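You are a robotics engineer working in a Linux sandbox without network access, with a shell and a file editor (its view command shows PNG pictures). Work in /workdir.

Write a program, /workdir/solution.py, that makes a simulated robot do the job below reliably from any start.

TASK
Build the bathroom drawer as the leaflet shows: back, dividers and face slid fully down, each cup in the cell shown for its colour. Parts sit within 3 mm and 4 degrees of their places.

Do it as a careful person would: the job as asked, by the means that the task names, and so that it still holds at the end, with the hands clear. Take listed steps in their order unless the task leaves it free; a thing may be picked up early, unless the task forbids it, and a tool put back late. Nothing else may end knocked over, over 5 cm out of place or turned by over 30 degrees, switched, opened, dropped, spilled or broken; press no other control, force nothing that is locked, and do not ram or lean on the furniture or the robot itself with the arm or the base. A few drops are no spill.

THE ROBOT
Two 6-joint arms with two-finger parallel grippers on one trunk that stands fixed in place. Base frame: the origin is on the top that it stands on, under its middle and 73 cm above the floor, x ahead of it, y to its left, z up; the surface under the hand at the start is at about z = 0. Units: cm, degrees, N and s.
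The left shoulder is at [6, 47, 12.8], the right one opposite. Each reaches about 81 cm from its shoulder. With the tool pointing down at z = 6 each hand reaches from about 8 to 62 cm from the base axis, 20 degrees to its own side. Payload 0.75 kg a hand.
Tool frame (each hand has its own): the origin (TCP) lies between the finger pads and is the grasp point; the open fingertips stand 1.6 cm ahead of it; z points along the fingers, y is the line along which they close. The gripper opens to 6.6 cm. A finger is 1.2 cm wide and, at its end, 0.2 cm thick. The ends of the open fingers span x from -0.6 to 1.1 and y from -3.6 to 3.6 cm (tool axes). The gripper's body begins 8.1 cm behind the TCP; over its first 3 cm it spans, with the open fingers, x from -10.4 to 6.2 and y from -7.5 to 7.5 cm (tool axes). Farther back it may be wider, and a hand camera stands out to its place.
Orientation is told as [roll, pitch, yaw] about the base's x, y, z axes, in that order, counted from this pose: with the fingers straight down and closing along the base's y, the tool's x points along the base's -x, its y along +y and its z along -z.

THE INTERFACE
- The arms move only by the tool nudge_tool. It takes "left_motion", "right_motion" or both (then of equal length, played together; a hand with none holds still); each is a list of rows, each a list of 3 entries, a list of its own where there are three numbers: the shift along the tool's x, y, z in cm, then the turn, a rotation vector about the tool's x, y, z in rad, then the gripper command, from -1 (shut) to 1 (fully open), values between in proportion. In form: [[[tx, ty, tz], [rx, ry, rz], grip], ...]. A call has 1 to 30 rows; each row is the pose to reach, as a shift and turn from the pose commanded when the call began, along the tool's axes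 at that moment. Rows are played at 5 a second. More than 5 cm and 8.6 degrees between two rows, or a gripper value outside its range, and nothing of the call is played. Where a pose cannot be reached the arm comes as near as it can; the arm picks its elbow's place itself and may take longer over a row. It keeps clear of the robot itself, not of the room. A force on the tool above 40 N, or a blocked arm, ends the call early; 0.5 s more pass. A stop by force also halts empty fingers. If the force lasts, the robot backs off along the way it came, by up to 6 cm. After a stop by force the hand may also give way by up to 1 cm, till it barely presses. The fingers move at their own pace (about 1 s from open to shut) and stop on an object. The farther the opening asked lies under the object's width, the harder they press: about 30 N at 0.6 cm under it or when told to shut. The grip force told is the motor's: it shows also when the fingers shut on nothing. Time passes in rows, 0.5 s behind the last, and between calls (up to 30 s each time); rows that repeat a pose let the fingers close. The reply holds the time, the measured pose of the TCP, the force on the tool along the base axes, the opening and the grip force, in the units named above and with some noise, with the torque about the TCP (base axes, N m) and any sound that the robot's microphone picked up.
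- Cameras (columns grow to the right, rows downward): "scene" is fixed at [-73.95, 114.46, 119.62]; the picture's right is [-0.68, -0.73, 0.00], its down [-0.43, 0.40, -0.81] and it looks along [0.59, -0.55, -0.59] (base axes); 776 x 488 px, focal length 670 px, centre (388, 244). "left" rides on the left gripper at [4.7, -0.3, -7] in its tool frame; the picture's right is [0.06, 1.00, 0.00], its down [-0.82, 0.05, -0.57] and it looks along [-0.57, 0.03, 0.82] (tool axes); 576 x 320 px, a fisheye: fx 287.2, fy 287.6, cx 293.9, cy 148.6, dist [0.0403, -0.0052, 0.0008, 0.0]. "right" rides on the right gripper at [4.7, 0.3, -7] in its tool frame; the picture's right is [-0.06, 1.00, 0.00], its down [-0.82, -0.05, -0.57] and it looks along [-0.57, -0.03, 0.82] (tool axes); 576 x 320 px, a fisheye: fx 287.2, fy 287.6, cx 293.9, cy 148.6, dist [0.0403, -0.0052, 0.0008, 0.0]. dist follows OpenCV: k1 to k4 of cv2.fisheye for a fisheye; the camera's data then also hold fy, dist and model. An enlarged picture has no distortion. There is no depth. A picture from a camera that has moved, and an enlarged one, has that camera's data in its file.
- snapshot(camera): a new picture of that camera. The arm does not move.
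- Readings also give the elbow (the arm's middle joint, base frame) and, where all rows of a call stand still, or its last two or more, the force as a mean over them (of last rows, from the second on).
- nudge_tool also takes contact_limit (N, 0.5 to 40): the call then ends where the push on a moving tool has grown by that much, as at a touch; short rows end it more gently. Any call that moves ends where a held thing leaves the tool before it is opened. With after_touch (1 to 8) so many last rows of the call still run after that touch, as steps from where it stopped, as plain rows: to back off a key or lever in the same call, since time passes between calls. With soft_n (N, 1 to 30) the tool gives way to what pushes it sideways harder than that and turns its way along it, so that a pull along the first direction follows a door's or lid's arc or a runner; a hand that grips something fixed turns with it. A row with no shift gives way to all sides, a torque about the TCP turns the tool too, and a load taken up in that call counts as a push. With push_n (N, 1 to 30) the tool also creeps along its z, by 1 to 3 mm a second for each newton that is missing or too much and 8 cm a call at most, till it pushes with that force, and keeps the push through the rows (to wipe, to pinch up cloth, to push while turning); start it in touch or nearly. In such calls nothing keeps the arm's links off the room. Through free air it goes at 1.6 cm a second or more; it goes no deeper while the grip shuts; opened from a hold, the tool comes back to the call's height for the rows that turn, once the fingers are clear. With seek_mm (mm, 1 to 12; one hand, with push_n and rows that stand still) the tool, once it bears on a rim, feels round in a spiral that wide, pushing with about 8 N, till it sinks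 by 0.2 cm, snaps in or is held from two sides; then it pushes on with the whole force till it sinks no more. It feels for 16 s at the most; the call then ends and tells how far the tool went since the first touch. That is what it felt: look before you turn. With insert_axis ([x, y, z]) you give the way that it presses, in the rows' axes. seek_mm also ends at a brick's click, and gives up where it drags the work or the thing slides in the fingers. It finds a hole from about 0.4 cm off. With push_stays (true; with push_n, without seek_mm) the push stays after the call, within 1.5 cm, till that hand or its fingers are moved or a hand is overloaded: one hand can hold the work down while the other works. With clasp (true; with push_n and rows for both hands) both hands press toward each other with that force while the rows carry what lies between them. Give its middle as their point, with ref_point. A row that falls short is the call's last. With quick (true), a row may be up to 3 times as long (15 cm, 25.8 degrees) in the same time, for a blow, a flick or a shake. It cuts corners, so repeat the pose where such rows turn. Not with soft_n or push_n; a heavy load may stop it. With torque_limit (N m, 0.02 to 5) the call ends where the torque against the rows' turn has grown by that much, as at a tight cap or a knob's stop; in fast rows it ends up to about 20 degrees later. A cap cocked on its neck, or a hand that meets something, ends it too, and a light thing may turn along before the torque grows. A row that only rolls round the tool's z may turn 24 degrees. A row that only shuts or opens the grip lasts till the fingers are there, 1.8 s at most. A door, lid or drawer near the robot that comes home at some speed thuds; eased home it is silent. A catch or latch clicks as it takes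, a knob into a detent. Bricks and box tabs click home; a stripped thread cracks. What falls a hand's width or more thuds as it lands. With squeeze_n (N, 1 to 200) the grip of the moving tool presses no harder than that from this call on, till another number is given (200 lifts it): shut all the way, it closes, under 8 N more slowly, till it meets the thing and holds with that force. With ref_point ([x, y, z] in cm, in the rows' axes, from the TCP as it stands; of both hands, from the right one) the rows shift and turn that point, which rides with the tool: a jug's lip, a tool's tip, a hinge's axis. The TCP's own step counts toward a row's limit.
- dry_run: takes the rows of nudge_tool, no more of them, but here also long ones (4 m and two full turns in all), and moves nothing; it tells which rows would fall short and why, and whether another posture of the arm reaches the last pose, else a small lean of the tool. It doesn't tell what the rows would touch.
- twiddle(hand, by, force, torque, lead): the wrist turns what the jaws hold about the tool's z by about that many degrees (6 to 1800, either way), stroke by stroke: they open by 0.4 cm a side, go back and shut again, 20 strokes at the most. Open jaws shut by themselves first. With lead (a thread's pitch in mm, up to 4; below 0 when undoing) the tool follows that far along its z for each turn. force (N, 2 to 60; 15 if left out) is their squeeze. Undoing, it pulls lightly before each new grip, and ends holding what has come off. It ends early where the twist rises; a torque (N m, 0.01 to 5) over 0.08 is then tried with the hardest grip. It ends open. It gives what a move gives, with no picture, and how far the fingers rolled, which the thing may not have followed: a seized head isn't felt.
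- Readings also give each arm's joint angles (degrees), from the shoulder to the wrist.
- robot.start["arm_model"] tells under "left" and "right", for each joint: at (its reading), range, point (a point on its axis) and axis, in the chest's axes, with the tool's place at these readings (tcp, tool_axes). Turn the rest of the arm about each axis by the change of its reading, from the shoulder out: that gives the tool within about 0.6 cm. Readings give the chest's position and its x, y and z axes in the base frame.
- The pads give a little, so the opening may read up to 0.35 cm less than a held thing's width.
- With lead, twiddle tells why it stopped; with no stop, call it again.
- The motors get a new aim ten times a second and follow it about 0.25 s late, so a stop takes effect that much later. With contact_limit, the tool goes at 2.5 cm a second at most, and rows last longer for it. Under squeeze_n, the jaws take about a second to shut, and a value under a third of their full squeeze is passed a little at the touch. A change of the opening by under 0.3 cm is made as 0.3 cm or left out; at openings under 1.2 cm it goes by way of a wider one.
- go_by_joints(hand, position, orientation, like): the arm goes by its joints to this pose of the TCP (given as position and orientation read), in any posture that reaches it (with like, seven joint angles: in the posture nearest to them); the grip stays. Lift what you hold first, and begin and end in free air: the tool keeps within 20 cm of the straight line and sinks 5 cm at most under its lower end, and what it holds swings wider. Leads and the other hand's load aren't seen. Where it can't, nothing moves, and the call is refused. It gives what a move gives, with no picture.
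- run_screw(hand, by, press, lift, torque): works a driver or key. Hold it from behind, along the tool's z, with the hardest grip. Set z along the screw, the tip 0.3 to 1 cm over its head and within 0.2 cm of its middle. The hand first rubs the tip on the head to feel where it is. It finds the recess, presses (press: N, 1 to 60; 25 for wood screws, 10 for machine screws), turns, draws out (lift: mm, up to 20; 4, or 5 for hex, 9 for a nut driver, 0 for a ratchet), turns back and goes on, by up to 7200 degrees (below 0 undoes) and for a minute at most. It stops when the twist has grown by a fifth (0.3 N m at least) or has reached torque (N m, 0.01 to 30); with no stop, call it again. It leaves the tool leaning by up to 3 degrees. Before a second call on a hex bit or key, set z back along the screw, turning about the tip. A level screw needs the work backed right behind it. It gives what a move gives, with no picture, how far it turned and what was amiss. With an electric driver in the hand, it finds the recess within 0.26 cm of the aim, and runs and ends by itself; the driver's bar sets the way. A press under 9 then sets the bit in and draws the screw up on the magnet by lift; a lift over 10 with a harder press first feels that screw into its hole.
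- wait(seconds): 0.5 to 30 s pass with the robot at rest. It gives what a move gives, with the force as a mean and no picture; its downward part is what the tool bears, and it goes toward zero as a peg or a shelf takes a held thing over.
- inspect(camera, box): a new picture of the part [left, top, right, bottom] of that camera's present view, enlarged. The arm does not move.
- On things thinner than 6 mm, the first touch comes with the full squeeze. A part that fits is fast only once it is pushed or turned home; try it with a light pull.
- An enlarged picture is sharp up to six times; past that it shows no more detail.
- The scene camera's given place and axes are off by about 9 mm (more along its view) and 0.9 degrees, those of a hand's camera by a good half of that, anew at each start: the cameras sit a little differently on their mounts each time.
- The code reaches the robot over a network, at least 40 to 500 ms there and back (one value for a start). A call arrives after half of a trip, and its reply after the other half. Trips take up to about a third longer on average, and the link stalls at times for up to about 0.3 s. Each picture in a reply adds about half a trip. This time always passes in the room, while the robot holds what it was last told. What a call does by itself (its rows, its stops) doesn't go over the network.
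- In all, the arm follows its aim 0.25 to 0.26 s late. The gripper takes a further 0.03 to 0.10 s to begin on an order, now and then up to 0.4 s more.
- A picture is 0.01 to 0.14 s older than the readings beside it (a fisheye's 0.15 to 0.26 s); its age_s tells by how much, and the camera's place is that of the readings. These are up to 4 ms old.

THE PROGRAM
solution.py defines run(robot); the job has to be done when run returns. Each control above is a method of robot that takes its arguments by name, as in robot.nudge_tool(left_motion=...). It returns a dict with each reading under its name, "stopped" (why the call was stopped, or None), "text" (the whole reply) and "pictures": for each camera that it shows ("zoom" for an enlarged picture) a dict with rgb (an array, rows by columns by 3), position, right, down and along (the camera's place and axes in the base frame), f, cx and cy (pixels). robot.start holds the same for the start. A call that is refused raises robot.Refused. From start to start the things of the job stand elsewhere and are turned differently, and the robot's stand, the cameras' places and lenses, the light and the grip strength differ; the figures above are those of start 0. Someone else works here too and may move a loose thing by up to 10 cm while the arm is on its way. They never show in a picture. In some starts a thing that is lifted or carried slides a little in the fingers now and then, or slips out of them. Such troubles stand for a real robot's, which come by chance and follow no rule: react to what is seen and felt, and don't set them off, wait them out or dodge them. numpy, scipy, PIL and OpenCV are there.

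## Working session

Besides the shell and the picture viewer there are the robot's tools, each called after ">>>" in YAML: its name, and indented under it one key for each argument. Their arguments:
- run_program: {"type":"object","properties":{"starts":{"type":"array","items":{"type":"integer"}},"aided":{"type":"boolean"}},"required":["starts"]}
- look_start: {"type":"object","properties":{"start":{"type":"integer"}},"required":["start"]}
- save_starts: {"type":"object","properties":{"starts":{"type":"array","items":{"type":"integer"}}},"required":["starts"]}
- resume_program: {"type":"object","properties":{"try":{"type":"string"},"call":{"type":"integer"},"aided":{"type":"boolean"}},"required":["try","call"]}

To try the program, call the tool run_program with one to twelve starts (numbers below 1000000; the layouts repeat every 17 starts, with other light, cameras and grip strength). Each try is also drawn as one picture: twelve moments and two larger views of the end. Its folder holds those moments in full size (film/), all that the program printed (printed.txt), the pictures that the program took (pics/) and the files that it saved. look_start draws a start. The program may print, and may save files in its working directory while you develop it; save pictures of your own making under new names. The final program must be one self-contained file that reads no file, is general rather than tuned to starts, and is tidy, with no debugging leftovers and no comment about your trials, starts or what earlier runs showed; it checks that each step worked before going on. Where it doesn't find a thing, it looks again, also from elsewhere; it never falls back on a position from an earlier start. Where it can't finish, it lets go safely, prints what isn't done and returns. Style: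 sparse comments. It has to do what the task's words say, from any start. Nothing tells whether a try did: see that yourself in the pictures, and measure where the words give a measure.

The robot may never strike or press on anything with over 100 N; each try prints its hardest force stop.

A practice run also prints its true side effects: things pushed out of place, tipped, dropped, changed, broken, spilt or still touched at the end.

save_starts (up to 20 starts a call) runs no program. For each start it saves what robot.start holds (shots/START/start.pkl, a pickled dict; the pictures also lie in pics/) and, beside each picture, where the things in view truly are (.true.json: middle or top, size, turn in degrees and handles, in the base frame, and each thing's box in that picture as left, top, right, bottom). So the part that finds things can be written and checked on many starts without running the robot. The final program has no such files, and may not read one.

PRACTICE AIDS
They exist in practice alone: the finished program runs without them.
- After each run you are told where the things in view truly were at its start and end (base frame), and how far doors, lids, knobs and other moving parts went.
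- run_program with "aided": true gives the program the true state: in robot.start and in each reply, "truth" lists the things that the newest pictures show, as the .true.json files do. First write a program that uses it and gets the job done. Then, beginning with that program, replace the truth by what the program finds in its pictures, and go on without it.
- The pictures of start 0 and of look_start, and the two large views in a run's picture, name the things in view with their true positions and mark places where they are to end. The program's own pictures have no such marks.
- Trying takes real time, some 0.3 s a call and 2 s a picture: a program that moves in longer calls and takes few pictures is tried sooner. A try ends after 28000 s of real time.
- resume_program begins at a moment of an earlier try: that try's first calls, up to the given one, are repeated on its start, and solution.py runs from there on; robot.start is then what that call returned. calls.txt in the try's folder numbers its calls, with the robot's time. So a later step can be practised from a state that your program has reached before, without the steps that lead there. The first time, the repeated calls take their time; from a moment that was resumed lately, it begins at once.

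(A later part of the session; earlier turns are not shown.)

```bash
cd /workdir && cat src/d*.py src/e*.py
```

```text
# ---------------------------------------------------------------- the arms

class Trouble(Exception):
    """A step could not be done as planned."""


class NoWay(Trouble):
    """A move could not be planned, so nothing has moved."""


class Linkage:
    """An arm as it truly is: the given chain plus errors in joints, base, lengths and camera mount."""

    SPREAD = np.array([1.2, 0.8, 0.8, 3.5, 2.5, 4.5] + [0.5] * 3 + [0.4] * 2 + [0.07] * 2 + [0.55] * 3 + [0.5] * 3)

    def __init__(self, given, given_mount, errors=np.zeros(19)):
        self.given, self.given_mount, self.errors = given, given_mount, errors
        self.chain = copy.copy(given)
        self.chain.upper += errors[11]
        self.chain.fore += errors[12]
        self.chain.limits = np.column_stack([given.limits[:, 0] + np.maximum(errors[:6], 0),
                                             given.limits[:, 1] + np.minimum(errors[:6], 0)])
        self.chain.limits[4, 0] = 8
        self.base = pose(given.shoulder + errors[6:9], rot(rad([*errors[9:11], 0]))) @ pose(-given.shoulder)
        self.unbase = inv(self.base)
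        self.mount = pose(given_mount[:3, 3] + errors[13:16], rot(rad(errors[16:])) @ given_mount[:3, :3])

    def links(self, q):
        elbow, wrist, T = self.chain.links(q + self.errors[:6])
        return apply(self.base, elbow), apply(self.base, wrist), self.base @ T

    def fk(self, q):
        return self.base @ self.chain.fk(q + self.errors[:6])

    def ik(self, T, margin=3.0):
        q = self.chain.ik(self.unbase @ T, margin=margin)
        return None if q is None else q - self.errors[:6]


class Arm:
    """Moves one arm along joint paths, leading its soft, sticky joints by their sag and play."""

    SAG = np.array([0, 0.35, 0.35, 1.7, 0.9, 0])
    PLAY = np.array([0.3, 0.42, 0.28, 0.15, 0.2, 0.36])
    PLAY_BY_LOAD = np.array([0, 0.1, 0.1, 0, 0, 0])

    def __init__(self, robot, side):
        self.robot, self.side, self.other = robot, side, None
        self.given = Chain(robot.start["arm_model"][side], robot.start["chest position"])
        self.note(robot.start)
        self.lens = {k: v for k, v in robot.start["pictures"][side].items() if k != "rgb"}
        self.linkage = Linkage(self.given, inv(self.read) @ camera_pose(self.lens))
        self.opening = self.width
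        self.held = self.in_hand = self.grip = None
        self.bias, self.setbacks = np.zeros(6), []
        self.guess_aim()

    def note(self, reply):
        side = self.side
        self.read = tool_pose(reply[side + "_position"], reply[side + "_orientation"])
        self.q = self.joints_at(self.read, np.delete(reply[side + "_joint angles"], 2))
        self.width = reply[side + "_grip_width"]
        self.force = np.array(reply[side + "_contact_force"])  #D

    def joints_at(self, T, near):
        q = self.given.ik(T, near, margin=-1)
        return q if q is not None and np.abs(q - near).max() < 5 else np.array(near, float)

    def call(self, control, **arguments):
        reply = getattr(self.robot, control)(**arguments)
        for arm in (self, self.other):
            arm.note(reply)
            if arm.held:
                arm.held.T = arm.tool @ arm.in_hand
        return reply

    @property
    def tool(self):
        return self.linkage.fk(self.q)

    def slack(self, q):
        """How far gravity drags each joint from its aim, and the half width of its play."""
        def energy(angles):
            elbow, wrist, T = self.given.links(angles)
            return (0.9 * elbow[2] + 1.6 * wrist[2] + 9 * T[2, 2]) / 30
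        here, load = energy(q), np.zeros(6)
        for j in range(1, 5):
            load[j] = (here - energy(q + 0.1 * np.eye(6)[j])) / rad(0.1)
        return self.SAG * load, self.PLAY + self.PLAY_BY_LOAD * np.abs(load)

    def guess_aim(self):
        self.lean = np.zeros(6)
        self.aim, self.anchored = self.q - self.slack(self.q)[0], False

    def anchor(self):
        """Makes the commanded pose known again; only in free air."""
        T = self.given.fk(self.aim)
        try:
            self.call("go_by_joints", hand=self.side, position=T[:3, 3].tolist(),
                      orientation=tool_angles(T).tolist(), like=np.insert(self.aim, 2, 0).tolist())
            self.anchored = True
        except self.robot.Refused:
            pass

    def rows(self, start, poses):
        grip = float(np.clip(self.opening / 3.3 - 1, -1, 1))
        return [[D[:3, 3].tolist(), rotvec(D[:3, :3]).tolist(), grip] for D in inv(start) @ np.array(poses)]

    def shunning(self, q):
        """How like a posture is to those where a move has failed."""
        return sum(math.exp(-(np.abs(q - bad)[:5].max() / 20) ** 2) for bad in self.setbacks)

    def crowding(self, q):
        """How far the hand's body is within the range where the robot may keep it from its own foot."""
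        body = apply(self.given.fk(q), -10 * EZ)
        return max(0, 24.5 - np.linalg.norm(body - self.given.shoulder + 10 * EZ))

    def permits(self, path, margin=0.0):
        """Whether the robot would let the arm pass through these postures, also a little nearer to its foot."""
        if not any(map(self.crowding, path)):
            return True
        way = np.array([*np.linspace(self.q, path[0], 31 - len(path))[1:-1], *path])
        way[:, 5] = np.clip(way[:, 5], self.q[5] - 172, self.q[5] + 172)  # a dry run follows half a turn at most
        poses = [self.given.fk(q - self.slack(q)[0] + self.bias) for q in way]
        poses = [shifted(T, margin * unit((self.given.shoulder - T[:3, 3]) * (1, 1, 0))) for T in poses]
        try:
            text = self.robot.dry_run(**{self.side + "_motion": self.rows(self.given.fk(self.aim), poses)})["text"]
        except self.robot.Refused:
            return True
        short = re.search(r"fall short: row (?:\d+, )*(\d+)", text)
        return not short or int(short.group(1)) <= len(way) - len(path)

    def play(self, aims, **options):
        """Sends joint aims as rows."""
        poses, kept = [self.given.fk(self.aim)], [self.aim]
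        for aim in aims:
            start, (far, turn) = kept[-1], gap(poses[-1], self.given.fk(aim))
            n = max(1, math.ceil(max(far / 4.7, turn / 8)))
            kept += [start + (aim - start) * (k + 1) / n for k in range(n)]
            poses += [self.given.fk(a) for a in kept[-n:]]
        for first in range(0, len(poses) - 1, 30):
            rows = self.rows(poses[first], poses[first + 1:first + 31])
            reply = self.call("nudge_tool", **{self.side + "_motion": rows}, **options)
            self.aim = kept[first + len(rows)]
            short = "out of reach" in reply["text"] or np.abs(self.aim - self.q).max() > 7
            if reply["stopped"] or short:
                self.setbacks += [self.q] * (not reply["stopped"])
                self.guess_aim()
                raise Trouble(f"the {self.side} arm was stopped: {reply['stopped'] or 'it fell short'}")

    def follow(self, path, touching=False, **options):
        aims, q, lean, start = [], self.q, self.lean, self.q
        sag, play = self.slack(q)
        moved = np.zeros(6, bool)
        for target in path:
            moving = np.abs(target - q) > 0.035
            moved |= moving
            lean, q = np.where(moving, np.sign(target - q), lean), np.where(moving, target, q)
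            sag, play = self.slack(q)
            aims.append(np.where(moved, q - sag + self.bias + lean * play, self.aim))
        self.play(aims, **options)
        if not touching:
            lead = self.aim - self.q + sag
            slid = moved & (np.abs(self.q - start) > 0.06)
            self.bias += 0.3 * (np.where(slid, lead - lean * play, np.clip(self.bias, lead - play, lead + play)) - self.bias)
            self.lean = lean

    def shiver(self, path, amounts, **options):
        """Follows a path with every joint's aim swinging across its play, which frees the joints to yield."""
        aims = []
        for k, (q, amount) in enumerate(zip(path, amounts)):
            sag, play = self.slack(q)
            swing = 1 - 2 * ((k + np.array([0, 1, 3, 2, 1, 2])) // 2 % 2)
            aims.append(q - sag + self.bias + amount * play * swing)
        self.lean = np.zeros(6)
        self.play(aims, **options)

    def joint_path(self, poses):
        path = [self.linkage.ik(T, 0.2) for T in poses]
        if any(q is None for q in path) or np.abs(np.diff([self.q] + path, axis=0)).max() > 25:
            raise NoWay(f"the {self.side} arm cannot make a straight move")
        return path

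    def line(self, T, step):
        start = self.tool
        far, angle = gap(start, T)
        n = max(1, math.ceil(max(far, angle / 3) / step))
        return self.joint_path([blend(start, T, (k + 1) / n) for k in range(n)])

    def move(self, T, step=0.8, **options):
        path = self.line(T, step)
        self.follow(path + path[-1:], **options)

    def ease(self, path):
        """Follows a path through a close fit."""
        self.shiver(path + path[-1:] * 4, [1.2] * len(path) + [0.9, 0.7, 0.5, 0])
        print("    settle(ease)", delta(self.linkage.fk(path[-1]), self.tool), path[-1] - self.q)  #D

    def settle(self, T, within, tries):
        """Comes to rest at a pose in free air, in the middle of each joint's play."""
        q, = self.joint_path([T])
        for _ in range(tries):
            self.shiver([q] * 15, [*np.linspace(1.45, 0.45, 14), 0])
            error = q - self.q
            self.bias = self.bias + 0.85 * error - 0.6 * np.clip(error, -0.2, 0.2)
            print("    settle", delta(T, self.tool), self.bias)  #D
            far, angle = gap(self.tool, T)
            if far < within and angle < 3 * within:
                break

    def travel(self, corners):
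        path, q = [], self.q
        for corner in corners:
            far, angle = gap(self.given.fk(q), self.given.fk(corner))
            rows = max(far / 3.6, angle / 6.0, np.abs(corner - q).max() / 6.5)
            n = math.ceil(rows) + 2
            speed = np.minimum(1, np.minimum(np.arange(n) + 0.7, np.arange(n, 0, -1) - 0.5) / 2)
            path += [q + (corner - q) * t for t in np.cumsum(speed) / speed.sum()]
            q = corner
        self.follow(path)

    def set_grip(self, opening, squeeze=200):
        rows = 2 + int(abs(opening - self.width) / 1.5)
        self.opening = opening
        self.play([self.aim] * rows, squeeze_n=squeeze)

    def to_fisheye(self, C):
        radial = np.hypot(C[:, 0], C[:, 1]) + 1e-9
        theta = np.arctan2(radial, C[:, 2])
        bent = theta * np.polyval([*self.lens["dist"][::-1], 1], theta ** 2)
        return self.lens["f"] * C[:, :2] * (bent / radial)[:, None] + [self.lens["cx"], self.lens["cy"]]

    def finger_mask(self, view):
        mask = np.zeros(view.blocked.shape, np.uint8)
        for sign in (-1, 1):
            corners = [(x, sign * (self.width / 2 + y), 1.65 - d) for d in (0, 5.2, 7.4)
                       for x in (-0.15 - 0.365 * d, 0.85 + 0.21 * d) for y in (0.07 * d, 0.24 + 0.46 * d)]
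            uv = view.pixels(apply(inv(self.linkage.mount), corners))
            cv2.fillConvexPoly(mask, cv2.convexHull(np.clip(uv, -9000, 9000).astype(np.int32)), 1)
        return cv2.dilate(mask, np.ones((11, 11))) > 0

    def blank_view(self):
        """An empty stand-in for a picture, to judge a viewpoint by."""
        view = View(dict(self.lens, rgb=np.zeros((400, 400, 3)), f=300, cx=200, cy=300))
        view.blocked, view.others = self.finger_mask(view), arm_things(self.other)
        return view

    def picture(self, points=None):
        """An enlarged picture round the given world points, or a wide one."""
        self.call("wait", seconds=0.5)
        uv, least = np.array([[-0.8, -0.4], [0.8, -0.3]]), 0.2
        if points is not None:
            C = apply(inv(self.tool @ self.linkage.mount), points)
            uv = np.clip(C[:, :2] / np.maximum(C[:, 2:], 1), [-1, -1.1], [1, 0.6])
            least = np.clip(9 / C[:, 2].mean(), 0.2, 0.8)
        middle = np.maximum((uv.min(0) + uv.max(0)) / 2, [-1, -0.42])
        half = max(np.abs(uv - middle).max() + 0.06, least)
        strip = self.to_fisheye(np.array([[middle[0] + s * half, middle[1], 1] for s in (-1, 0, 1)]))
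        box = np.clip([strip.min(0) - [0, 12], strip.max(0) + [0, 12]], 0, [576, 320]).astype(int).ravel().tolist()
        view = View(self.robot.inspect(camera=self.side, box=box)["pictures"]["zoom"])
        view.arm, view.q = self, self.joints_at(view.read @ inv(self.linkage.given_mount), self.q)
        view.T = self.linkage.fk(view.q) @ self.linkage.mount
        view.blocked, view.others = self.finger_mask(view), arm_things(self.other)
        return view


def pose_error(A, B):
    return np.concatenate([A[:3, 3] - B[:3, 3], rotvec(A[:3, :3] @ B[:3, :3].T)])


def whitener(covariance, shift, turn):
    return np.linalg.cholesky(inv(covariance + np.diag([shift ** 2] * 3 + [rad(turn) ** 2] * 3))).T


def calibrate(arms, views, mounts):
    """Fits both arms to the camera poses found from the kit; returns the shift that brings the kit's frame to theirs."""
    def parts(x):
        links = {arm: Linkage(arm.given, arm.linkage.given_mount, e) for arm, e in zip(arms, x[3:].reshape(2, -1))}
        return links, pose([x[0], x[1], 0], rz(x[2]))

    def residuals(x):
        links, frame = parts(x)
        r = [v.weight @ pose_error(links[v.arm].fk(v.q) @ links[v.arm].mount, frame @ v.T) for v in views]
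        r += [weight @ pose_error(links[arm].mount, mount) for arm, (mount, weight) in mounts.items()]
        return np.concatenate(r)

    spread = np.concatenate([[9, 9, 15], Linkage.SPREAD, Linkage.SPREAD])
    x = np.concatenate([np.zeros(3)] + [arm.linkage.errors for arm in arms])
    trust = 1.0
    for k in range(6):
        r = residuals(x)
        if k < 2:
            J = np.column_stack([(residuals(x + d) - r) / 1e-3 for d in 1e-3 * np.eye(len(x))])
        else:
            trust = np.repeat(1 / (1 + (r.reshape(-1, 6) ** 2).mean(1) / 4), 6)
        H = (J.T * trust) @ J + np.diag(spread ** -2)
        x = x - np.linalg.solve(H, J.T @ (trust * r) + x / spread ** 2)
    links, frame = parts(x)
    for arm in arms:
        arm.linkage = links[arm]
    return frame


# ---------------------------------------------------------------- keeping clear

HAND_BOXES = [((-2.8, -7.6, -11), (2.8, 7.6, -7.8)), ((-3.5, -3, -20), (3.5, 3, -8)),
              ((-10.8, -2.6, -14.2), (-3, 2.6, -9.2)), ((2, -1.6, -11), (6.1, 1.6, -6.6))]


def lump(boxes, T=np.eye(4)):
    return Thing(Body(boxes, [((0, 0, 0), (0, 0, 0.1))]), T)


def balls_in(box, radius):
    """Balls (x, y, z, radius) that nearly fill a box."""
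    low, high = np.array(box, float)
    radius = min(radius, 0.62 * (high - low).min())
    axes = [np.linspace(a + 0.75 * radius, b - 0.75 * radius, 1 + math.ceil((b - a - 1.5 * radius) / max(1.5 * radius, 0.9)))
            if b - a > 1.7 * radius else [(a + b) / 2] for a, b in zip(low, high)]
    return [(*p, radius) for p in itertools.product(*axes)]


def finger_span(depth):
    """A finger's x range and thickness at this distance from its tip."""
    return -0.2 - 0.365 * depth, 0.85 + 0.21 * depth, min(0.24 + 0.44 * depth, 2.7)


PALM = [b for box, radius in zip(HAND_BOXES, (2, 3.6, 2, 1.4)) for b in balls_in(box, radius)]
PALM_BALLS = len(PALM)


@functools.lru_cache(maxsize=64)
def hand_balls(width):
    balls = list(PALM)
    for depth in (0.1, 0.5, 1.0, 1.6, 2.3, 3.1, 4.1, 5.3, 6.8, 8.3):
        low, high, thick = finger_span(min(depth, 7.2))
        radius = thick / 2
        for x in np.linspace(low + 0.7 * radius, high - 0.7 * radius, 3):
            balls += [(x, sign * (width / 2 + radius), 1.62 - depth, radius) for sign in (-1, 1)]
    return np.array(balls)


@functools.lru_cache(maxsize=64)
def hand_body(width):
    boxes = list(HAND_BOXES)
    for near, far in ((0, 1.2), (1.2, 2.8), (2.8, 5), (5, 9.4)):
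        low, high, thick = finger_span(min(far, 7.2))
        boxes += mirrored([((low, width / 2, 1.7 - near), (high, width / 2 + thick, 1.6 - far))], (1, -1, 1))
    return lump(boxes).body


@functools.lru_cache(maxsize=None)
def body_balls(body):
    return np.array([b for box in body.solid for b in balls_in(box, 1.0)])


def moved_balls(T, balls):
    return np.column_stack([apply(T, balls[:, :3]), balls[:, 3]])


def bar(a, b, radius):
    along = b - a
    R = axes_zy(along, np.cross(EZ, along) + 1e-6 * EY)
    return lump([((-radius, -radius, -0.7 * radius), (radius, radius, np.linalg.norm(along) + 0.7 * radius))], pose(a, R))


def arm_things(arm, q=None, width=None):
    elbow, wrist, T = arm.linkage.links(arm.q if q is None else q)
    hand = Thing(hand_body(round(arm.width if width is None else width, 1)), T)
    return [hand, bar(elbow, wrist, 4.5), bar(arm.given.shoulder, elbow, 4)]


def stands(arms):
    """The top that the robot stands on, its post and its arms' feet."""
    boxes = [((-60, -120, -10), (120, 120, 0)), ((-6, -6, 0), (5.5, 6, 14)), ((-25, -5, 0), (3, 5, 90))]
    for arm in arms:
        x, y, _ = arm.given.shoulder
        boxes += [((x - a, y - b, 0), (x + a, y + b, z)) for a, b, z in
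                  ((10.3, 4.5, 1.2), (4.5, 10.3, 1.2), (8, 8, 1.2), (6.6, 3.5, 16), (3.5, 6.6, 16), (5.3, 5.3, 16))]
        boxes.append(((x - 22, y - 6, 0), (x, y + 6, 8)))
    return lump(boxes)


class Room:
    """Distances from balls to the solid boxes of some things."""

    def __init__(self, things):
        self.axes = np.concatenate([np.tile(t.T[:3, :3].T, (len(t.body.solid), 1)) for t in things])
        middles = np.concatenate([apply(t.T, t.body.solid.mean(1)) for t in things])
        self.offset = (self.axes * np.repeat(middles, 3, axis=0)).sum(1)[:, None].astype(np.float32)
        self.half = np.concatenate([np.diff(t.body.solid, axis=1).ravel() / 2 for t in things])[:, None].astype(np.float32)
        self.axes = self.axes.astype(np.float32)

    def distances(self, balls):
        balls = balls.astype(np.float32)
        d = np.maximum(np.abs(self.axes @ balls[:, :3].T - self.offset) - self.half, 0)
        d *= d
        return np.sqrt((d[0::3] + d[1::3] + d[2::3]).min(0)) - balls[:, 3]

    def clearance(self, balls):
        return float(self.distances(balls).min())


def arm_balls(arm, q, hand):
    elbow, wrist, T = arm.linkage.links(q)
    links = np.column_stack([elbow + np.outer(np.linspace(0, 1, 7), wrist - elbow), np.full(7, 5.0)])
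    return np.vstack([moved_balls(T, hand), links])


def carried_balls(arm):
    hand = hand_balls(round(arm.width, 1))
    return np.vstack([hand, moved_balls(arm.in_hand, body_balls(arm.held.body))]) if arm.held else hand


def find_way(arm, goal, room, margin):
    """Corners of a short joint path to the goal that keeps the margin, or None."""
    hand, levers = carried_balls(arm), rad(np.array([55, 55, 42, 24, 24, 15]))

    def clear(q):
        return room.clearance(arm_balls(arm, q, hand))

    def length(a, b):
        return float(np.linalg.norm((a - b) * levers))

    def passable(i, j):
        a, b, total, s = nodes[i], nodes[j], length(nodes[i], nodes[j]), 0
        while s < total:
            room_here = clear(a + (b - a) * s / total)
            need = min(margin, free[i] + 0.15 * s - 0.1, free[j] + 0.15 * (total - s) - 0.1)
            if room_here < need:
                return False
            s += max(0.8, room_here - need)
        return arm.permits(np.linspace(a, b, 17)[1:])

    nodes = [arm.q, goal]
    free = [clear(q) for q in nodes]
    if passable(0, 1):
        return [goal]
    rng, ends, known = np.random.default_rng(2), [arm.linkage.fk(q) for q in nodes], {(0, 1): False}
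    for spread in (0, 12, 30):
        extra = [arm.linkage.ik(shifted(T, up * EZ + back * unit(arm.given.shoulder - T[:3, 3])))
                 for T in ends for up in (3, 7, 13, 20) for back in (0, 7)] if not spread else []
        for t in rng.random(50):
            q = nodes[0] + (goal - nodes[0]) * t + rng.normal(size=6) * spread
            q[1:3] -= rng.random(2) * (30, 15)
            extra.append(q if arm.linkage.chain.room(q) > 8 else None)
        for q in extra:
            if q is not None and clear(q) > margin and not arm.crowding(q):
                nodes.append(q), free.append(margin + 1)
        heap, done = [(0, 0, 0, (0,))], set()
        while heap:
            _, cost, i, route = heapq.heappop(heap)
            if i in done:
                continue
            if i:
                if route[-2:] not in known:
                    known[route[-2:]] = passable(*route[-2:])
                if not known[route[-2:]]:
                    continue
            if i == 1:
                return [nodes[k] for k in route[1:]]
            done.add(i)
            for j in set(range(len(nodes))) - done if len(route) < 5 else {1}:
                step = cost + length(nodes[i], nodes[j]) + 6
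                heapq.heappush(heap, (step + length(nodes[j], goal), step, j, route + (j,)))
    return None
```

```bash
cd /workdir && cat src/f*.py src/g*.py
```

```text
# ---------------------------------------------------------------- looking round

def level(T, z):
    return pose([T[0, 3], T[1, 3], z], rz(yaw_of(T)))


def sliding(owners, pivot, shift, turn):
    return Free(owners, pivot, [shift, shift, 1e-3], [1e-3, 1e-3, turn])


class Scene:
    """What is known of the work top, and the moves that take the cameras round it."""

    def __init__(self, robot):
        self.left, self.right = self.arms = Arm(robot, "left"), Arm(robot, "right")
        self.left.other, self.right.other = self.right, self.left
        self.stands = stands(self.arms)
        self.rng = np.random.default_rng(0)
        self.unseen = [lump([((8, -70, 0), (70, 70, 13)), ((47, -70, 0), (70, 70, 29)), ((33, 50, 0), (70, 90, 20))])]
        self.things, self.missing, self.views, self.eyes = [], [], [], []
        self.board = self.shell = None

    def obstacles(self, arm, without=()):
        things = [t for t in self.things if t is not arm.held and t not in without]
        return [self.stands] + self.unseen + things + arm_things(arm.other)

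    def go(self, arm, q, margin=2.5):
        if not arm.anchored:
            arm.anchor()
        way = None if q is None else find_way(arm, q, Room(self.obstacles(arm)), margin)
        if way is None:
            raise NoWay(f"no free way for the {arm.side} arm")
        try:
            arm.travel(way)
        except Trouble:
            arm.setbacks.append(q)
            raise

    def park(self, arm):
        side = np.sign(arm.given.shoulder[1])
        T = pose([34, 32 * side, 30], DOWN) if arm.held else pose([20, 38 * side, 30], rz(-35 * side) @ DOWN)
        q = arm.linkage.ik(T)
        if np.abs(q - arm.q).max() > 4:
            self.go(arm, q, 3)

    def viewpoints(self, arm, target, distance, steep, count=200, margin=3.0, also=()):
        """Free arm postures whose camera has the target in the clear part of its view."""
        room, hand = Room(self.obstacles(arm) + list(also)), carried_balls(arm)
        found = []
        for _ in range(20 * count):
            around, roll = self.rng.uniform(0, 360, 2)
            toward = -(rz(around) @ ry(-self.rng.uniform(*steep)))[:, 0]
            R = axes_zy(toward, rz(roll) @ EX + 0.01 * EZ) @ rx(-self.rng.uniform(15, 22))
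            camera = pose(target - toward * self.rng.uniform(*distance), R)
            q = arm.linkage.ik(camera @ inv(arm.linkage.mount), 7)
            if q is None or abs(q[3]) > 120 or arm.crowding(q) or arm.shunning(q) > 0.5:
                continue
            if room.clearance(arm_balls(arm, q, hand)) > margin:
                found.append((q, camera))
                if len(found) == count:
                    break
        return found

    def wide_look(self, arm, target, first=False):
        """A wide picture from a posture unlike the earlier ones, so that it also tells about the arm."""
        options = self.viewpoints(arm, target, (38, 44) if first else (27, 36), (65, 90) if first else (48, 88), 40, 4.5)
        if not options:
            return None
        earlier = [v.q for v in self.views if v.arm is arm]
        if first:
            q = max(options, key=lambda o: abs(o[1][1, 0]) - np.abs(o[0] - arm.q).max() / 300)[0]
        else:
            def novelty(option):
                apart = np.abs(np.array(earlier + [arm.q]) - option[0]) / [25, 30, 30, 45, 30, 90]
                return np.minimum(apart, 1).sum(1).min() - np.abs(option[0] - arm.q).max() / 150
            q = max(options, key=novelty)[0]
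        self.go(arm, q, 4)
        return arm.picture()

    def find_mount(self, arm, view):
        """Where the camera sits on the hand, from the fingertips that it sees."""
        placed = view.T, view.others
        view.T, view.blocked, view.others = arm.linkage.given_mount, np.zeros_like(view.blocked), []
        pairs, free = [(view, Thing(make_fingers(arm.width), np.eye(4)))], Free(view, view.T[:3, 3], 0.55, 0.5)
        fit = search(pairs, free, blur=6, count=5000)
        found = view.T, whitener(refine(pairs, [free], (), (3, 2.5)), 0.03, 0.05)
        (view.T, view.others), view.maps = placed, {}
        if fit < 0.6:
            return False
        self.mounts[arm] = found
        return True

    def find_board(self, view):
        board = Thing(BOARD, pose([31, 0, 0]), "board")
        kit = [board] + [Thing(body, board.T @ pose([x, y, BOARD_TOP]), name) for name, body, (x, y) in RACKS]
        tries = []
        for y in (-8, -4, 0, 4, 8):
            free = Free(kit, view.T[:3, 3], [1.2, 2, 1], [2, 2.5, 4])
            start = [t.T for t in kit], free.pivot, free.moved
            for thing in kit:
                thing.T = shifted(thing.T, y * EY)
            tries.append((search([(view, t) for t in kit], free, kit, 8, 8000, 3), board.T))
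            restore(free, start)
        fit, found = max(tries, key=lambda t: t[0])
        if fit < 0.36:
            return False
        move = level(found, 0) @ inv(board.T)
        for thing in kit:
            thing.T = move @ thing.T
        view.T = board.T @ inv(found) @ view.T
        self.board, self.things = board, kit
        return True

    def register(self, view, doubt):
        """Finds the camera's true pose from the kit's edges."""
        free = Free(view, view.arm.tool[:3, 3], 0.3 + 0.4 * doubt, 0.6 + 2.2 * doubt)
        fit = search([(view, t) for t in self.things], free, self.things, 8, int(2500 + 7000 * doubt ** 2))
        view.maps = {}
        return fit > 0.36

    def adjust(self):
        """Refits cameras and things together, then the arms to the cameras."""
        loose = [t for t in self.things if t.body in (SHELL, FACE) and fit_of(self.views, t, self.things) > 0.45]
        pairs = [(v, t) for v in self.views for t in self.things if t.body not in (FACE, CUP, LEAFLET) or t in loose]
        frees = [Free(v, v.T[:3, 3], 1, 2) for v in self.views] + [sliding(t, t.middle, 0.5, 2) for t in loose]
        covariance = refine(pairs, frees, self.things, (4, 2.5, 2.5))
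        for k, view in enumerate(self.views):
            view.weight = whitener(3 * covariance[6 * k:6 * k + 6, 6 * k:6 * k + 6], 0.03, 0.07)
        self.calibrate()

    def calibrate(self):
        frame = calibrate(self.arms, self.views, self.mounts)
        for owner in self.things + self.views:
            owner.T = frame @ owner.T

    def ground(self, points):
        inside = (np.abs(apply(inv(self.board.T), points)[..., :2]) < BOARD.high[:2]).all(-1)
        return np.where(inside, BOARD_TOP, 0.0)

    def candidates(self, views, body, rests, spots, count, apart, variants=3, blur=6):
        """The likeliest poses of a body, a few unlike ones for each of the best spots."""
        spots = spots + np.outer(self.ground(spots), EZ)
        scores, found = sweep(views, body, rests, spots, blur), []
        turns = np.array([[gap(a, b)[1] for b in rests] for a in rests])
        for _ in range(count):
            near = np.linalg.norm(spots - spots[scores.max(0).argmax()], axis=1) < apart
            local = scores * near
            for _ in range(variants):
                k, n = np.unravel_index(local.argmax(), local.shape)
                found.append(shifted(rests[k], spots[n]))
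                local[turns[k] < 50] = 0
                if not local.any():
                    break
            scores[:, near] = 0
        return found

    def facing(self, views, point, count):
        """The pictures that show a point best."""
        def merit(view):
            uv = view.project(point + 4 * np.vstack([np.eye(3), -np.eye(3)]))
            return view.shows(uv).mean() - np.linalg.norm(view.T[:3, 3] - point) / 150
        return sorted((v for v in views if v.shows(v.project(point))), key=merit)[::-1][:count]

    def shell_guesses(self, views, middle, turns, known):
        x, y, _ = middle
        for view in views:
            explain(view, known)
        rests, spots = [resting(SHELL, rz(a)) for a in turns], grid((x - 14.5, x + 14.5), (y - 18, y + 18), 1.0)
        guesses = self.candidates(views, SHELL, rests, spots, 3, 2, 3, 7)
        for view in views:
            explain(view, [])
        return [level(T, BOARD_TOP) for T in guesses]

    def find_shell(self, views):
        known = [t for t in self.things if t.body is not SHELL]
        views, found = self.facing(views, self.board.middle, 5) or views, []
        for T in self.shell_guesses(views, self.board.middle, range(0, 360, 5), known):
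            shell = Thing(SHELL, T)
            found.append((search([(v, shell) for v in views], sliding(shell, shell.middle, 0.7, 2.5), known, 4, 600), shell.T))
        fit, T = max(found, key=lambda f: f[0])
        if fit < 0.42:
            return False
        if self.shell is None:
            self.shell = Thing(SHELL, T, "shell")
            self.things.append(self.shell)
        self.shell.T = T
        return True

    def survey(self):
        self.mounts = {}
        for arm in self.arms:
            self.park(arm)
        spots = {self.left: [(0, 8), (-8, 24), (4, 30), (0, 2), (-12, 36), (-10, 12), (2, 16)],
                 self.right: [(0, -8), (0, -28), (-4, -36), (0, -2), (4, -30), (-8, -14), (2, -16)]}
        for arm in self.right, self.left:
            taken = 0
            for x, y in spots[arm] * 2:
                target = apply(self.board.T if self.board else pose([31, 0, 0]), [x, y, 3])
                view = self.wide_look(arm, target, taken == 0)
                if view is None:
                    continue
                if arm not in self.mounts and self.find_mount(arm, view):
                    self.calibrate()
                    view.T = arm.linkage.fk(view.q) @ arm.linkage.mount
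                view.blocked = arm.finger_mask(view)
                doubt = 0.2 if self.board is None else (1.5, 1.2, 1, 0.7, 0.5)[min(taken, 4)]
                if (self.board or self.find_board(view)) and self.register(view, doubt):
                    self.views.append(view)
                    taken += 1
                    if self.shell is None:
                        self.find_shell(self.views[-3:])
                    self.adjust()
                if taken == len(spots[arm]):
                    break
            if taken < 4 or arm not in self.mounts:
                raise Trouble(f"the {arm.side} camera does not show the kit")
            self.park(arm)
        if not self.find_shell(self.views):
            raise Trouble("the drawer shell was not found")
        for view in self.views:
            view.T = view.arm.linkage.fk(view.q) @ view.arm.linkage.mount
        self.adjust()


# ---------------------------------------------------------------- choosing grips

class Grip:
    """The tool's pose in a body's frame; `inserts` tells whether the part can be put in with it.

    With a skew the hand comes in leaning, and the part turns flat between the pads as it is lifted."""

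    skew, spare = 0, 0.24

    def __init__(self, point, approach, across, width, cost, inserts=False, play=1.5):
        self.T = pose(point, axes_zy(approach, across))
        self.width, self.cost, self.inserts, self.kind = width, cost, inserts, self
        self.opening = round(min(6.6, width + play), 1)

    def skewed(self, skew):
        grip = copy.copy(self)
        grip.skew, grip.opening = skew, round(min(6.6, self.opening + 0.045 * abs(skew)), 1)
        return grip

    def on(self, thing):
        return thing.T @ self.T @ pose(R=rx(self.skew))


WEIGHT = {LONG: 0.4, SHORT: 0.3, BACK: 0.85, FACE: 2.8, CUP: 0.3}


def plate_grips(body):
    (_, near, _), (half, far, height) = body.solid[0]
    thick, y, heavy = far - near, (near + far) / 2, WEIGHT[body]
    depth = 0.45 if body is FACE else 0.9
    offsets = {LONG: (1.6, 3, 4.4, 7.8, 10), SHORT: (0, 1.3, 4.7, 6.5), FACE: (0, 2, 4, 6.3)}.get(body, (0, 2, 4, 6.3, 10.8))
    offsets = sorted({s * x for x in offsets for s in (-1, 1)})
    grips = []
    for side in (-1, 1):
        for x, tilt in itertools.product(offsets, (0, 12, -12, 24, -24, 36, -36, 50, -50, 65, -65)):
            cost = (0.08 + 0.12 * heavy) * abs(x) + (heavy * x / 11) ** 4 + 0.3 * (tilt / 20) ** 2
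            grips.append(Grip((x, y, height - depth), ry(tilt) @ -EZ, side * EY, thick, cost, True))
            grips.append(Grip((x, y, 0.9), ry(tilt) @ EZ, side * EY, thick, cost + 0.5))
            if abs(tilt) < 15 and body is not FACE:
                grips.append(Grip((x, y, height + 0.1), ry(tilt) @ -EZ, side * EY, thick, cost + 2, True, 0.9))
        for end, z, tilt in itertools.product((-1, 1), (0.3, 0.7), (0, 30, -30)) if body is not FACE else ():
            grips.append(Grip((end * (half - 1), y, z * height), ry(tilt) @ EX * -end, side * EY, thick, 1.5 + 1.6 * heavy))
        if height < 6.5:
            for x, face, tilt in itertools.product(offsets, (-1, 1), (0, 20, -20)):
                approach = rz(tilt) @ EY * face
                point = np.array([x, y + face * (thick / 2 - 0.08 - 0.55 * abs(approach[0])), height / 2]) - 1.62 * approach
                grips.append(Grip(point, approach, side * EZ, height, 3 + 0.2 * abs(x) + abs(tilt) / 15))
        if body is FACE:
            grips += [Grip((0, -3.7, 5.3), rz(tilt) @ EY, side * EZ, 0.8, 2.5 + abs(tilt) / 15) for tilt in (0, 15, -15)]
    return grips


def cup_grips():
    grips = []
    for quarter, side in itertools.product(range(4), (-1, 1)):
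        turn = rz(90 * quarter)
        for tilt, z in itertools.product((0, 12, 24, 36, 48), (4.75, 5.3)):
            if tilt or quarter < 2:
                approach = turn @ ry(tilt) @ -EZ
                grips.append(Grip(np.array([0, 0, z]) - 1.2 * approach, approach, turn @ EY * side, 5.15,
                                  0.3 * (tilt / 20) ** 2 + 0.7 * (z - 4.75), True))
        for tilt, z in itertools.product((45, 60, 75, 90, 110, 135, 160, 180), (1.8, 3.3, 4.6)):
            approach = turn @ ry(tilt) @ -EZ
            grips.append(Grip(np.array([0, 0, z]) - 0.6 * approach, approach, turn @ EY * side, 4.85 + z / 18, 1 + tilt / 200))
        for tilt in (0, 20, -20, 35, -35):
            approach = turn @ rz(tilt) @ EX
            point = 3.1 * EZ - (2.47 / math.cos(rad(tilt)) - 0.3) * approach
            grips.append(Grip(point, approach, EZ * side, 6.2, 5 + abs(tilt) / 50))
    return grips


@functools.lru_cache(maxsize=None)
def grips_of(body):
    """All grips in which the open hand is clear of the body itself."""
    room = Room([Thing(body, np.eye(4))])
    grips = cup_grips() if body is CUP else plate_grips(body)
    for grip in grips:
        balls = moved_balls(grip.T, hand_balls(grip.opening))
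        grip.clear = room.clearance(balls[:PALM_BALLS]) > 0.7 and room.clearance(balls[PALM_BALLS:]) > 0.02
    return sorted((g for g in grips if g.clear), key=lambda g: g.cost)


def strain(arm, q):
    """How bad a posture is: a stretched elbow, joints near their ends, a straight wrist, the foot near, a setback."""
    bend, spare = q[2] - arm.given.crank, arm.linkage.chain.room(q)
    return ((max(0, 45 - bend) / 22) ** 2 + max(0, 14 - spare) / 12 + 3 * max(0, 4 - spare)
            + max(0, 28 - q[4]) / 15 + 0.3 * arm.crowding(q) + 12 * arm.shunning(q))


def reach_cost(arm, poses, opening, room, margin):
    """Cost of passing the hand through these poses, or infinity."""
    qs, tightest = [], 9
    for T in poses:
        q = arm.linkage.ik(T, 1.5)
        if q is None or (qs and np.abs(q - qs[-1]).max() > 50):
            return math.inf
        qs.append(q)
    for q in qs:
        balls = arm_balls(arm, q, hand_balls(opening))
        tightest = min(tightest, room.clearance(balls))
        if tightest < margin:
            return math.inf
    return max(strain(arm, q) for q in qs) + max(0, 1 - tightest) + 20 * max(0, min(0.3, margin + 0.15) - tightest)


def backed(T, distance):
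    return T @ pose([0, 0, -distance])


@functools.lru_cache(maxsize=None)
def hands_on(body):
    return np.array([np.vstack([moved_balls(backed(g.T, d), hand_balls(g.opening)) for d in (0, 3)]) for g in grips_of(body)])


@functools.lru_cache(maxsize=1000)
def hands_apart(body, grip):
    """Clearance between a hand on the body and a second one in each grip, also while either comes or goes."""
    room, hands = Room([Thing(hand_body(grip.opening), backed(grip.T, d)) for d in (0, 3)]), hands_on(body)
    return dict(zip(grips_of(body), room.distances(hands.reshape(-1, 4)).reshape(len(hands), -1).min(1)))


def twist_on(grip, body, R):
    """Torque of the body's weight on a grip, weighted by how badly fingers bear it."""
    torque = grip.T[:3, :3].T @ np.cross(body.middle - grip.T[:3, 3], R.T @ -EZ) * WEIGHT[body]
    return float(np.linalg.norm(torque * [0.3, 1, 0.5]))


MEETING_TURNS = [rz(a) @ ry(b) @ rx(c) for a in range(0, 360, 20) for b in (0, 20, -20, 45, -45, 80, -80)
                 for c in (0, 30, -30, 60, -60, 90, -90, 135, -135, 180)]


def meeting(body, giver, given, taker, taken, room):
    """A pose in the air where both hands can hold the body, with its cost."""
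    span = unit(taker.given.shoulder - giver.given.shoulder)
    between, options = (given.T[:3, 3] + taken.T[:3, 3]) / 2, []
    for R in MEETING_TURNS:
        a, b = R @ given.T[:3, 2], R @ taken.T[:3, 2]
        if a @ span > -0.25 and b @ span < 0.25 and max(a[2], b[2]) < 0.35:
            options.append((0.15 * (twist_on(given, body, R) + twist_on(taken, body, R)) + 0.5 * (b - a) @ span, R))
    best = math.inf, None
    for cost, R in sorted(options, key=lambda o: o[0])[:40]:
        for x, y, z in itertools.product((27, 21, 33), (0, 6, -6), (17, 22, 28)):
            T = pose(np.array([x, y, z]) - R @ between, R)
            qs = [arm.linkage.ik(backed(T @ grip.T, d), 8) for arm, grip in ((giver, given), (taker, taken)) for d in (0, 7)]
            if any(q is None for q in qs) or max(np.abs(qs[0] - qs[1]).max(), np.abs(qs[2] - qs[3]).max()) > 40:
                continue
            total = cost + strain(giver, qs[0]) + strain(taker, qs[2]) + 0.05 * z
            if total >= best[0]:
                continue
            first, second = arm_balls(giver, qs[0], hand_balls(given.opening)), arm_balls(taker, qs[2], hand_balls(taken.opening))
            if (room.clearance(np.vstack([first, second, moved_balls(T, body_balls(body))])) > 3
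                    and Room(arm_things(giver, qs[0])[1:]).clearance(second) > 3
                    and Room(arm_things(taker, qs[2])[1:]).clearance(first) > 3):
                best = total, T
    return best


class Goal:
    """A place in the shell for a part, in each of the turns that come to the same.

    Gates are the spans of height over the seat in which the part may catch on something."""

    def __init__(self, name, body, point, turns, gates, colour=None):
        self.name, self.body, self.gates, self.colour = name, body, gates, colour
        self.poses, self.key = [pose(point, rz(a)) for a in turns], tuple(point)
        inward = np.clip((0, MIDDLE_ROW, 0) - np.multiply(point, (1, 1, 0)), -0.8, 0.8)
        self.hover = {CUP: inward, FACE: -EY}.get(body, 0) + (RIM - point[2] + 2.5) * EZ


def release_height(body, grip, T, room):
    """How far over its seat a part has to be let go for the fingers to stay clear."""
    heights, spare = (np.arange(0, 2.2, 0.3), 0.22) if body is CUP else ((0,), grip.spare)
    for height in heights:
        if room.clearance(moved_balls(shifted(T, height * EZ) @ grip.T, hand_balls(parting(grip)))) > spare:
            return height
    return None


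def parting(grip):
    return round(min(6.6, grip.width + 0.8), 1)


def placing(arm, grip, goal, shell, room):
    """Cost, seat (in the shell's frame) and release height of the best way to put the part in with this grip."""
    best = math.inf, None, None
    for seat in goal.poses if grip.inserts else ():
        T = shell.T @ seat
        if arm.linkage.ik(T @ grip.T) is None:
            continue
        height = release_height(goal.body, grip, T, room)
        if height is not None:
            low = shifted(T, height * EZ) @ grip.T
            poses = [backed(low, 4), low, shifted(T, 4 * EZ) @ grip.T, shell.T @ shifted(seat, goal.hover) @ grip.T]
            cost = reach_cost(arm, poses, parting(grip), room, grip.spare / 2) + 0.4 * height + 1.1 * grip.cost
            best = min(best, (cost, seat, height), key=lambda b: b[0])
    return best


def pick_poses(grip, thing):
    T = grip.on(thing)
    return [backed(T, 6), backed(T, 3), T, shifted(T, 4 * EZ)]


def picking(arm, grip, thing, room):
    margin = -0.1 if thing.body is not CUP and grip.width > 4 else 0.15
    return reach_cost(arm, pick_poses(grip, thing), grip.opening, room, margin) + grip.cost + abs(grip.skew) / 10


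def first_holds(arms, thing, room):
    """The ways to get hold of a thing as (cost, arm, grip); leaning ones too where it is hard to get at."""
    holds, upright = [], abs(thing.T[2, 2]) > 0.9
    for lean in (0, 6, 11) if upright else (0, 7, 14, 21):
        grips = [g.skewed(skew) for g in grips_of(thing.body) for skew in {lean, -lean} if g.width < 4 or not lean]
        for cost, arm, grip in ((picking(arm, grip, thing, room), arm, grip) for arm in arms for grip in grips):
            if cost < math.inf and arm.permits([arm.linkage.ik(T, 1.5) for T in pick_poses(grip, thing)], 0.8):
                holds.append((cost, arm, grip))
        if any(hold[0] < 2.5 or (upright and lean) for hold in holds):
            break
    return holds


def setting_down(arm, grip, T, room):
    low = shifted(T, 0.15 * EZ) @ grip.T
    return reach_cost(arm, [backed(low, 4), low, shifted(low, 4 * EZ)], grip.opening, room, 0.3) + grip.cost


HANDOVER, RELAY, HAND_GAP = 4.0, 2.5, 1.2


def cheapest(holds, arm=None):
    return sorted((hold for hold in holds if arm in (None, hold[1])), key=lambda hold: hold[0])


def best_chain(body, firsts, lasts, room, bound=math.inf):
    """The cheapest way from a first hold to a last one through one or two handovers.

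    Holds are (cost, arm, grip); returns the cost and a list of (arm, grip, meeting pose)."""
    chains = []
    for arm in dict.fromkeys(hold[1] for hold in firsts):
        mine = cheapest(firsts, arm)
        for last_cost, taker, last in cheapest(lasts, arm.other)[:90]:
            gaps = [hands_apart(body, last)[g.kind] if g.kind else hands_apart(body, g)[last] for _, _, g in mine]
            fitting = [(cost + HANDOVER + max(0, 3 - apart) + last_cost, [(arm, grip), (taker, last)])
                       for (cost, _, grip), apart in zip(mine, gaps) if apart > HAND_GAP]
            chains += sorted(fitting, key=lambda c: c[0])[:6]
        for (cost, _, grip), (last_cost, _, last) in itertools.product(mine[:6], cheapest(lasts, arm)[:12]):
            before, after = hands_apart(body, grip.kind or grip), hands_apart(body, last)
            middles = [g for g in grips_of(body) if min(before[g], after[g]) > HAND_GAP + 0.5][:4]
            chains += [(cost + g.cost + 2 * HANDOVER + last_cost, [(arm, grip), (arm.other, g), (arm, last)]) for g in middles]

    @functools.lru_cache(maxsize=None)
    def passing(giver, given, taken):
        return meeting(body, giver, given, giver.other, taken, room)

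    best = bound, None
    for tried, (cost, holds) in enumerate(sorted(chains, key=lambda c: c[0])):
        if cost >= best[0] or tried >= (15 if best[1] else 80):
            break
        steps = [holds[0] + (None,)]
        for (giver, given), (taker, taken) in zip(holds, holds[1:]):
            extra, T = passing(giver, given.kind or given, taken)
            cost += extra
            steps.append((taker, taken, T))
            if T is None:
                break
        best = min(best, (cost, steps), key=lambda b: b[0])
    return best
```

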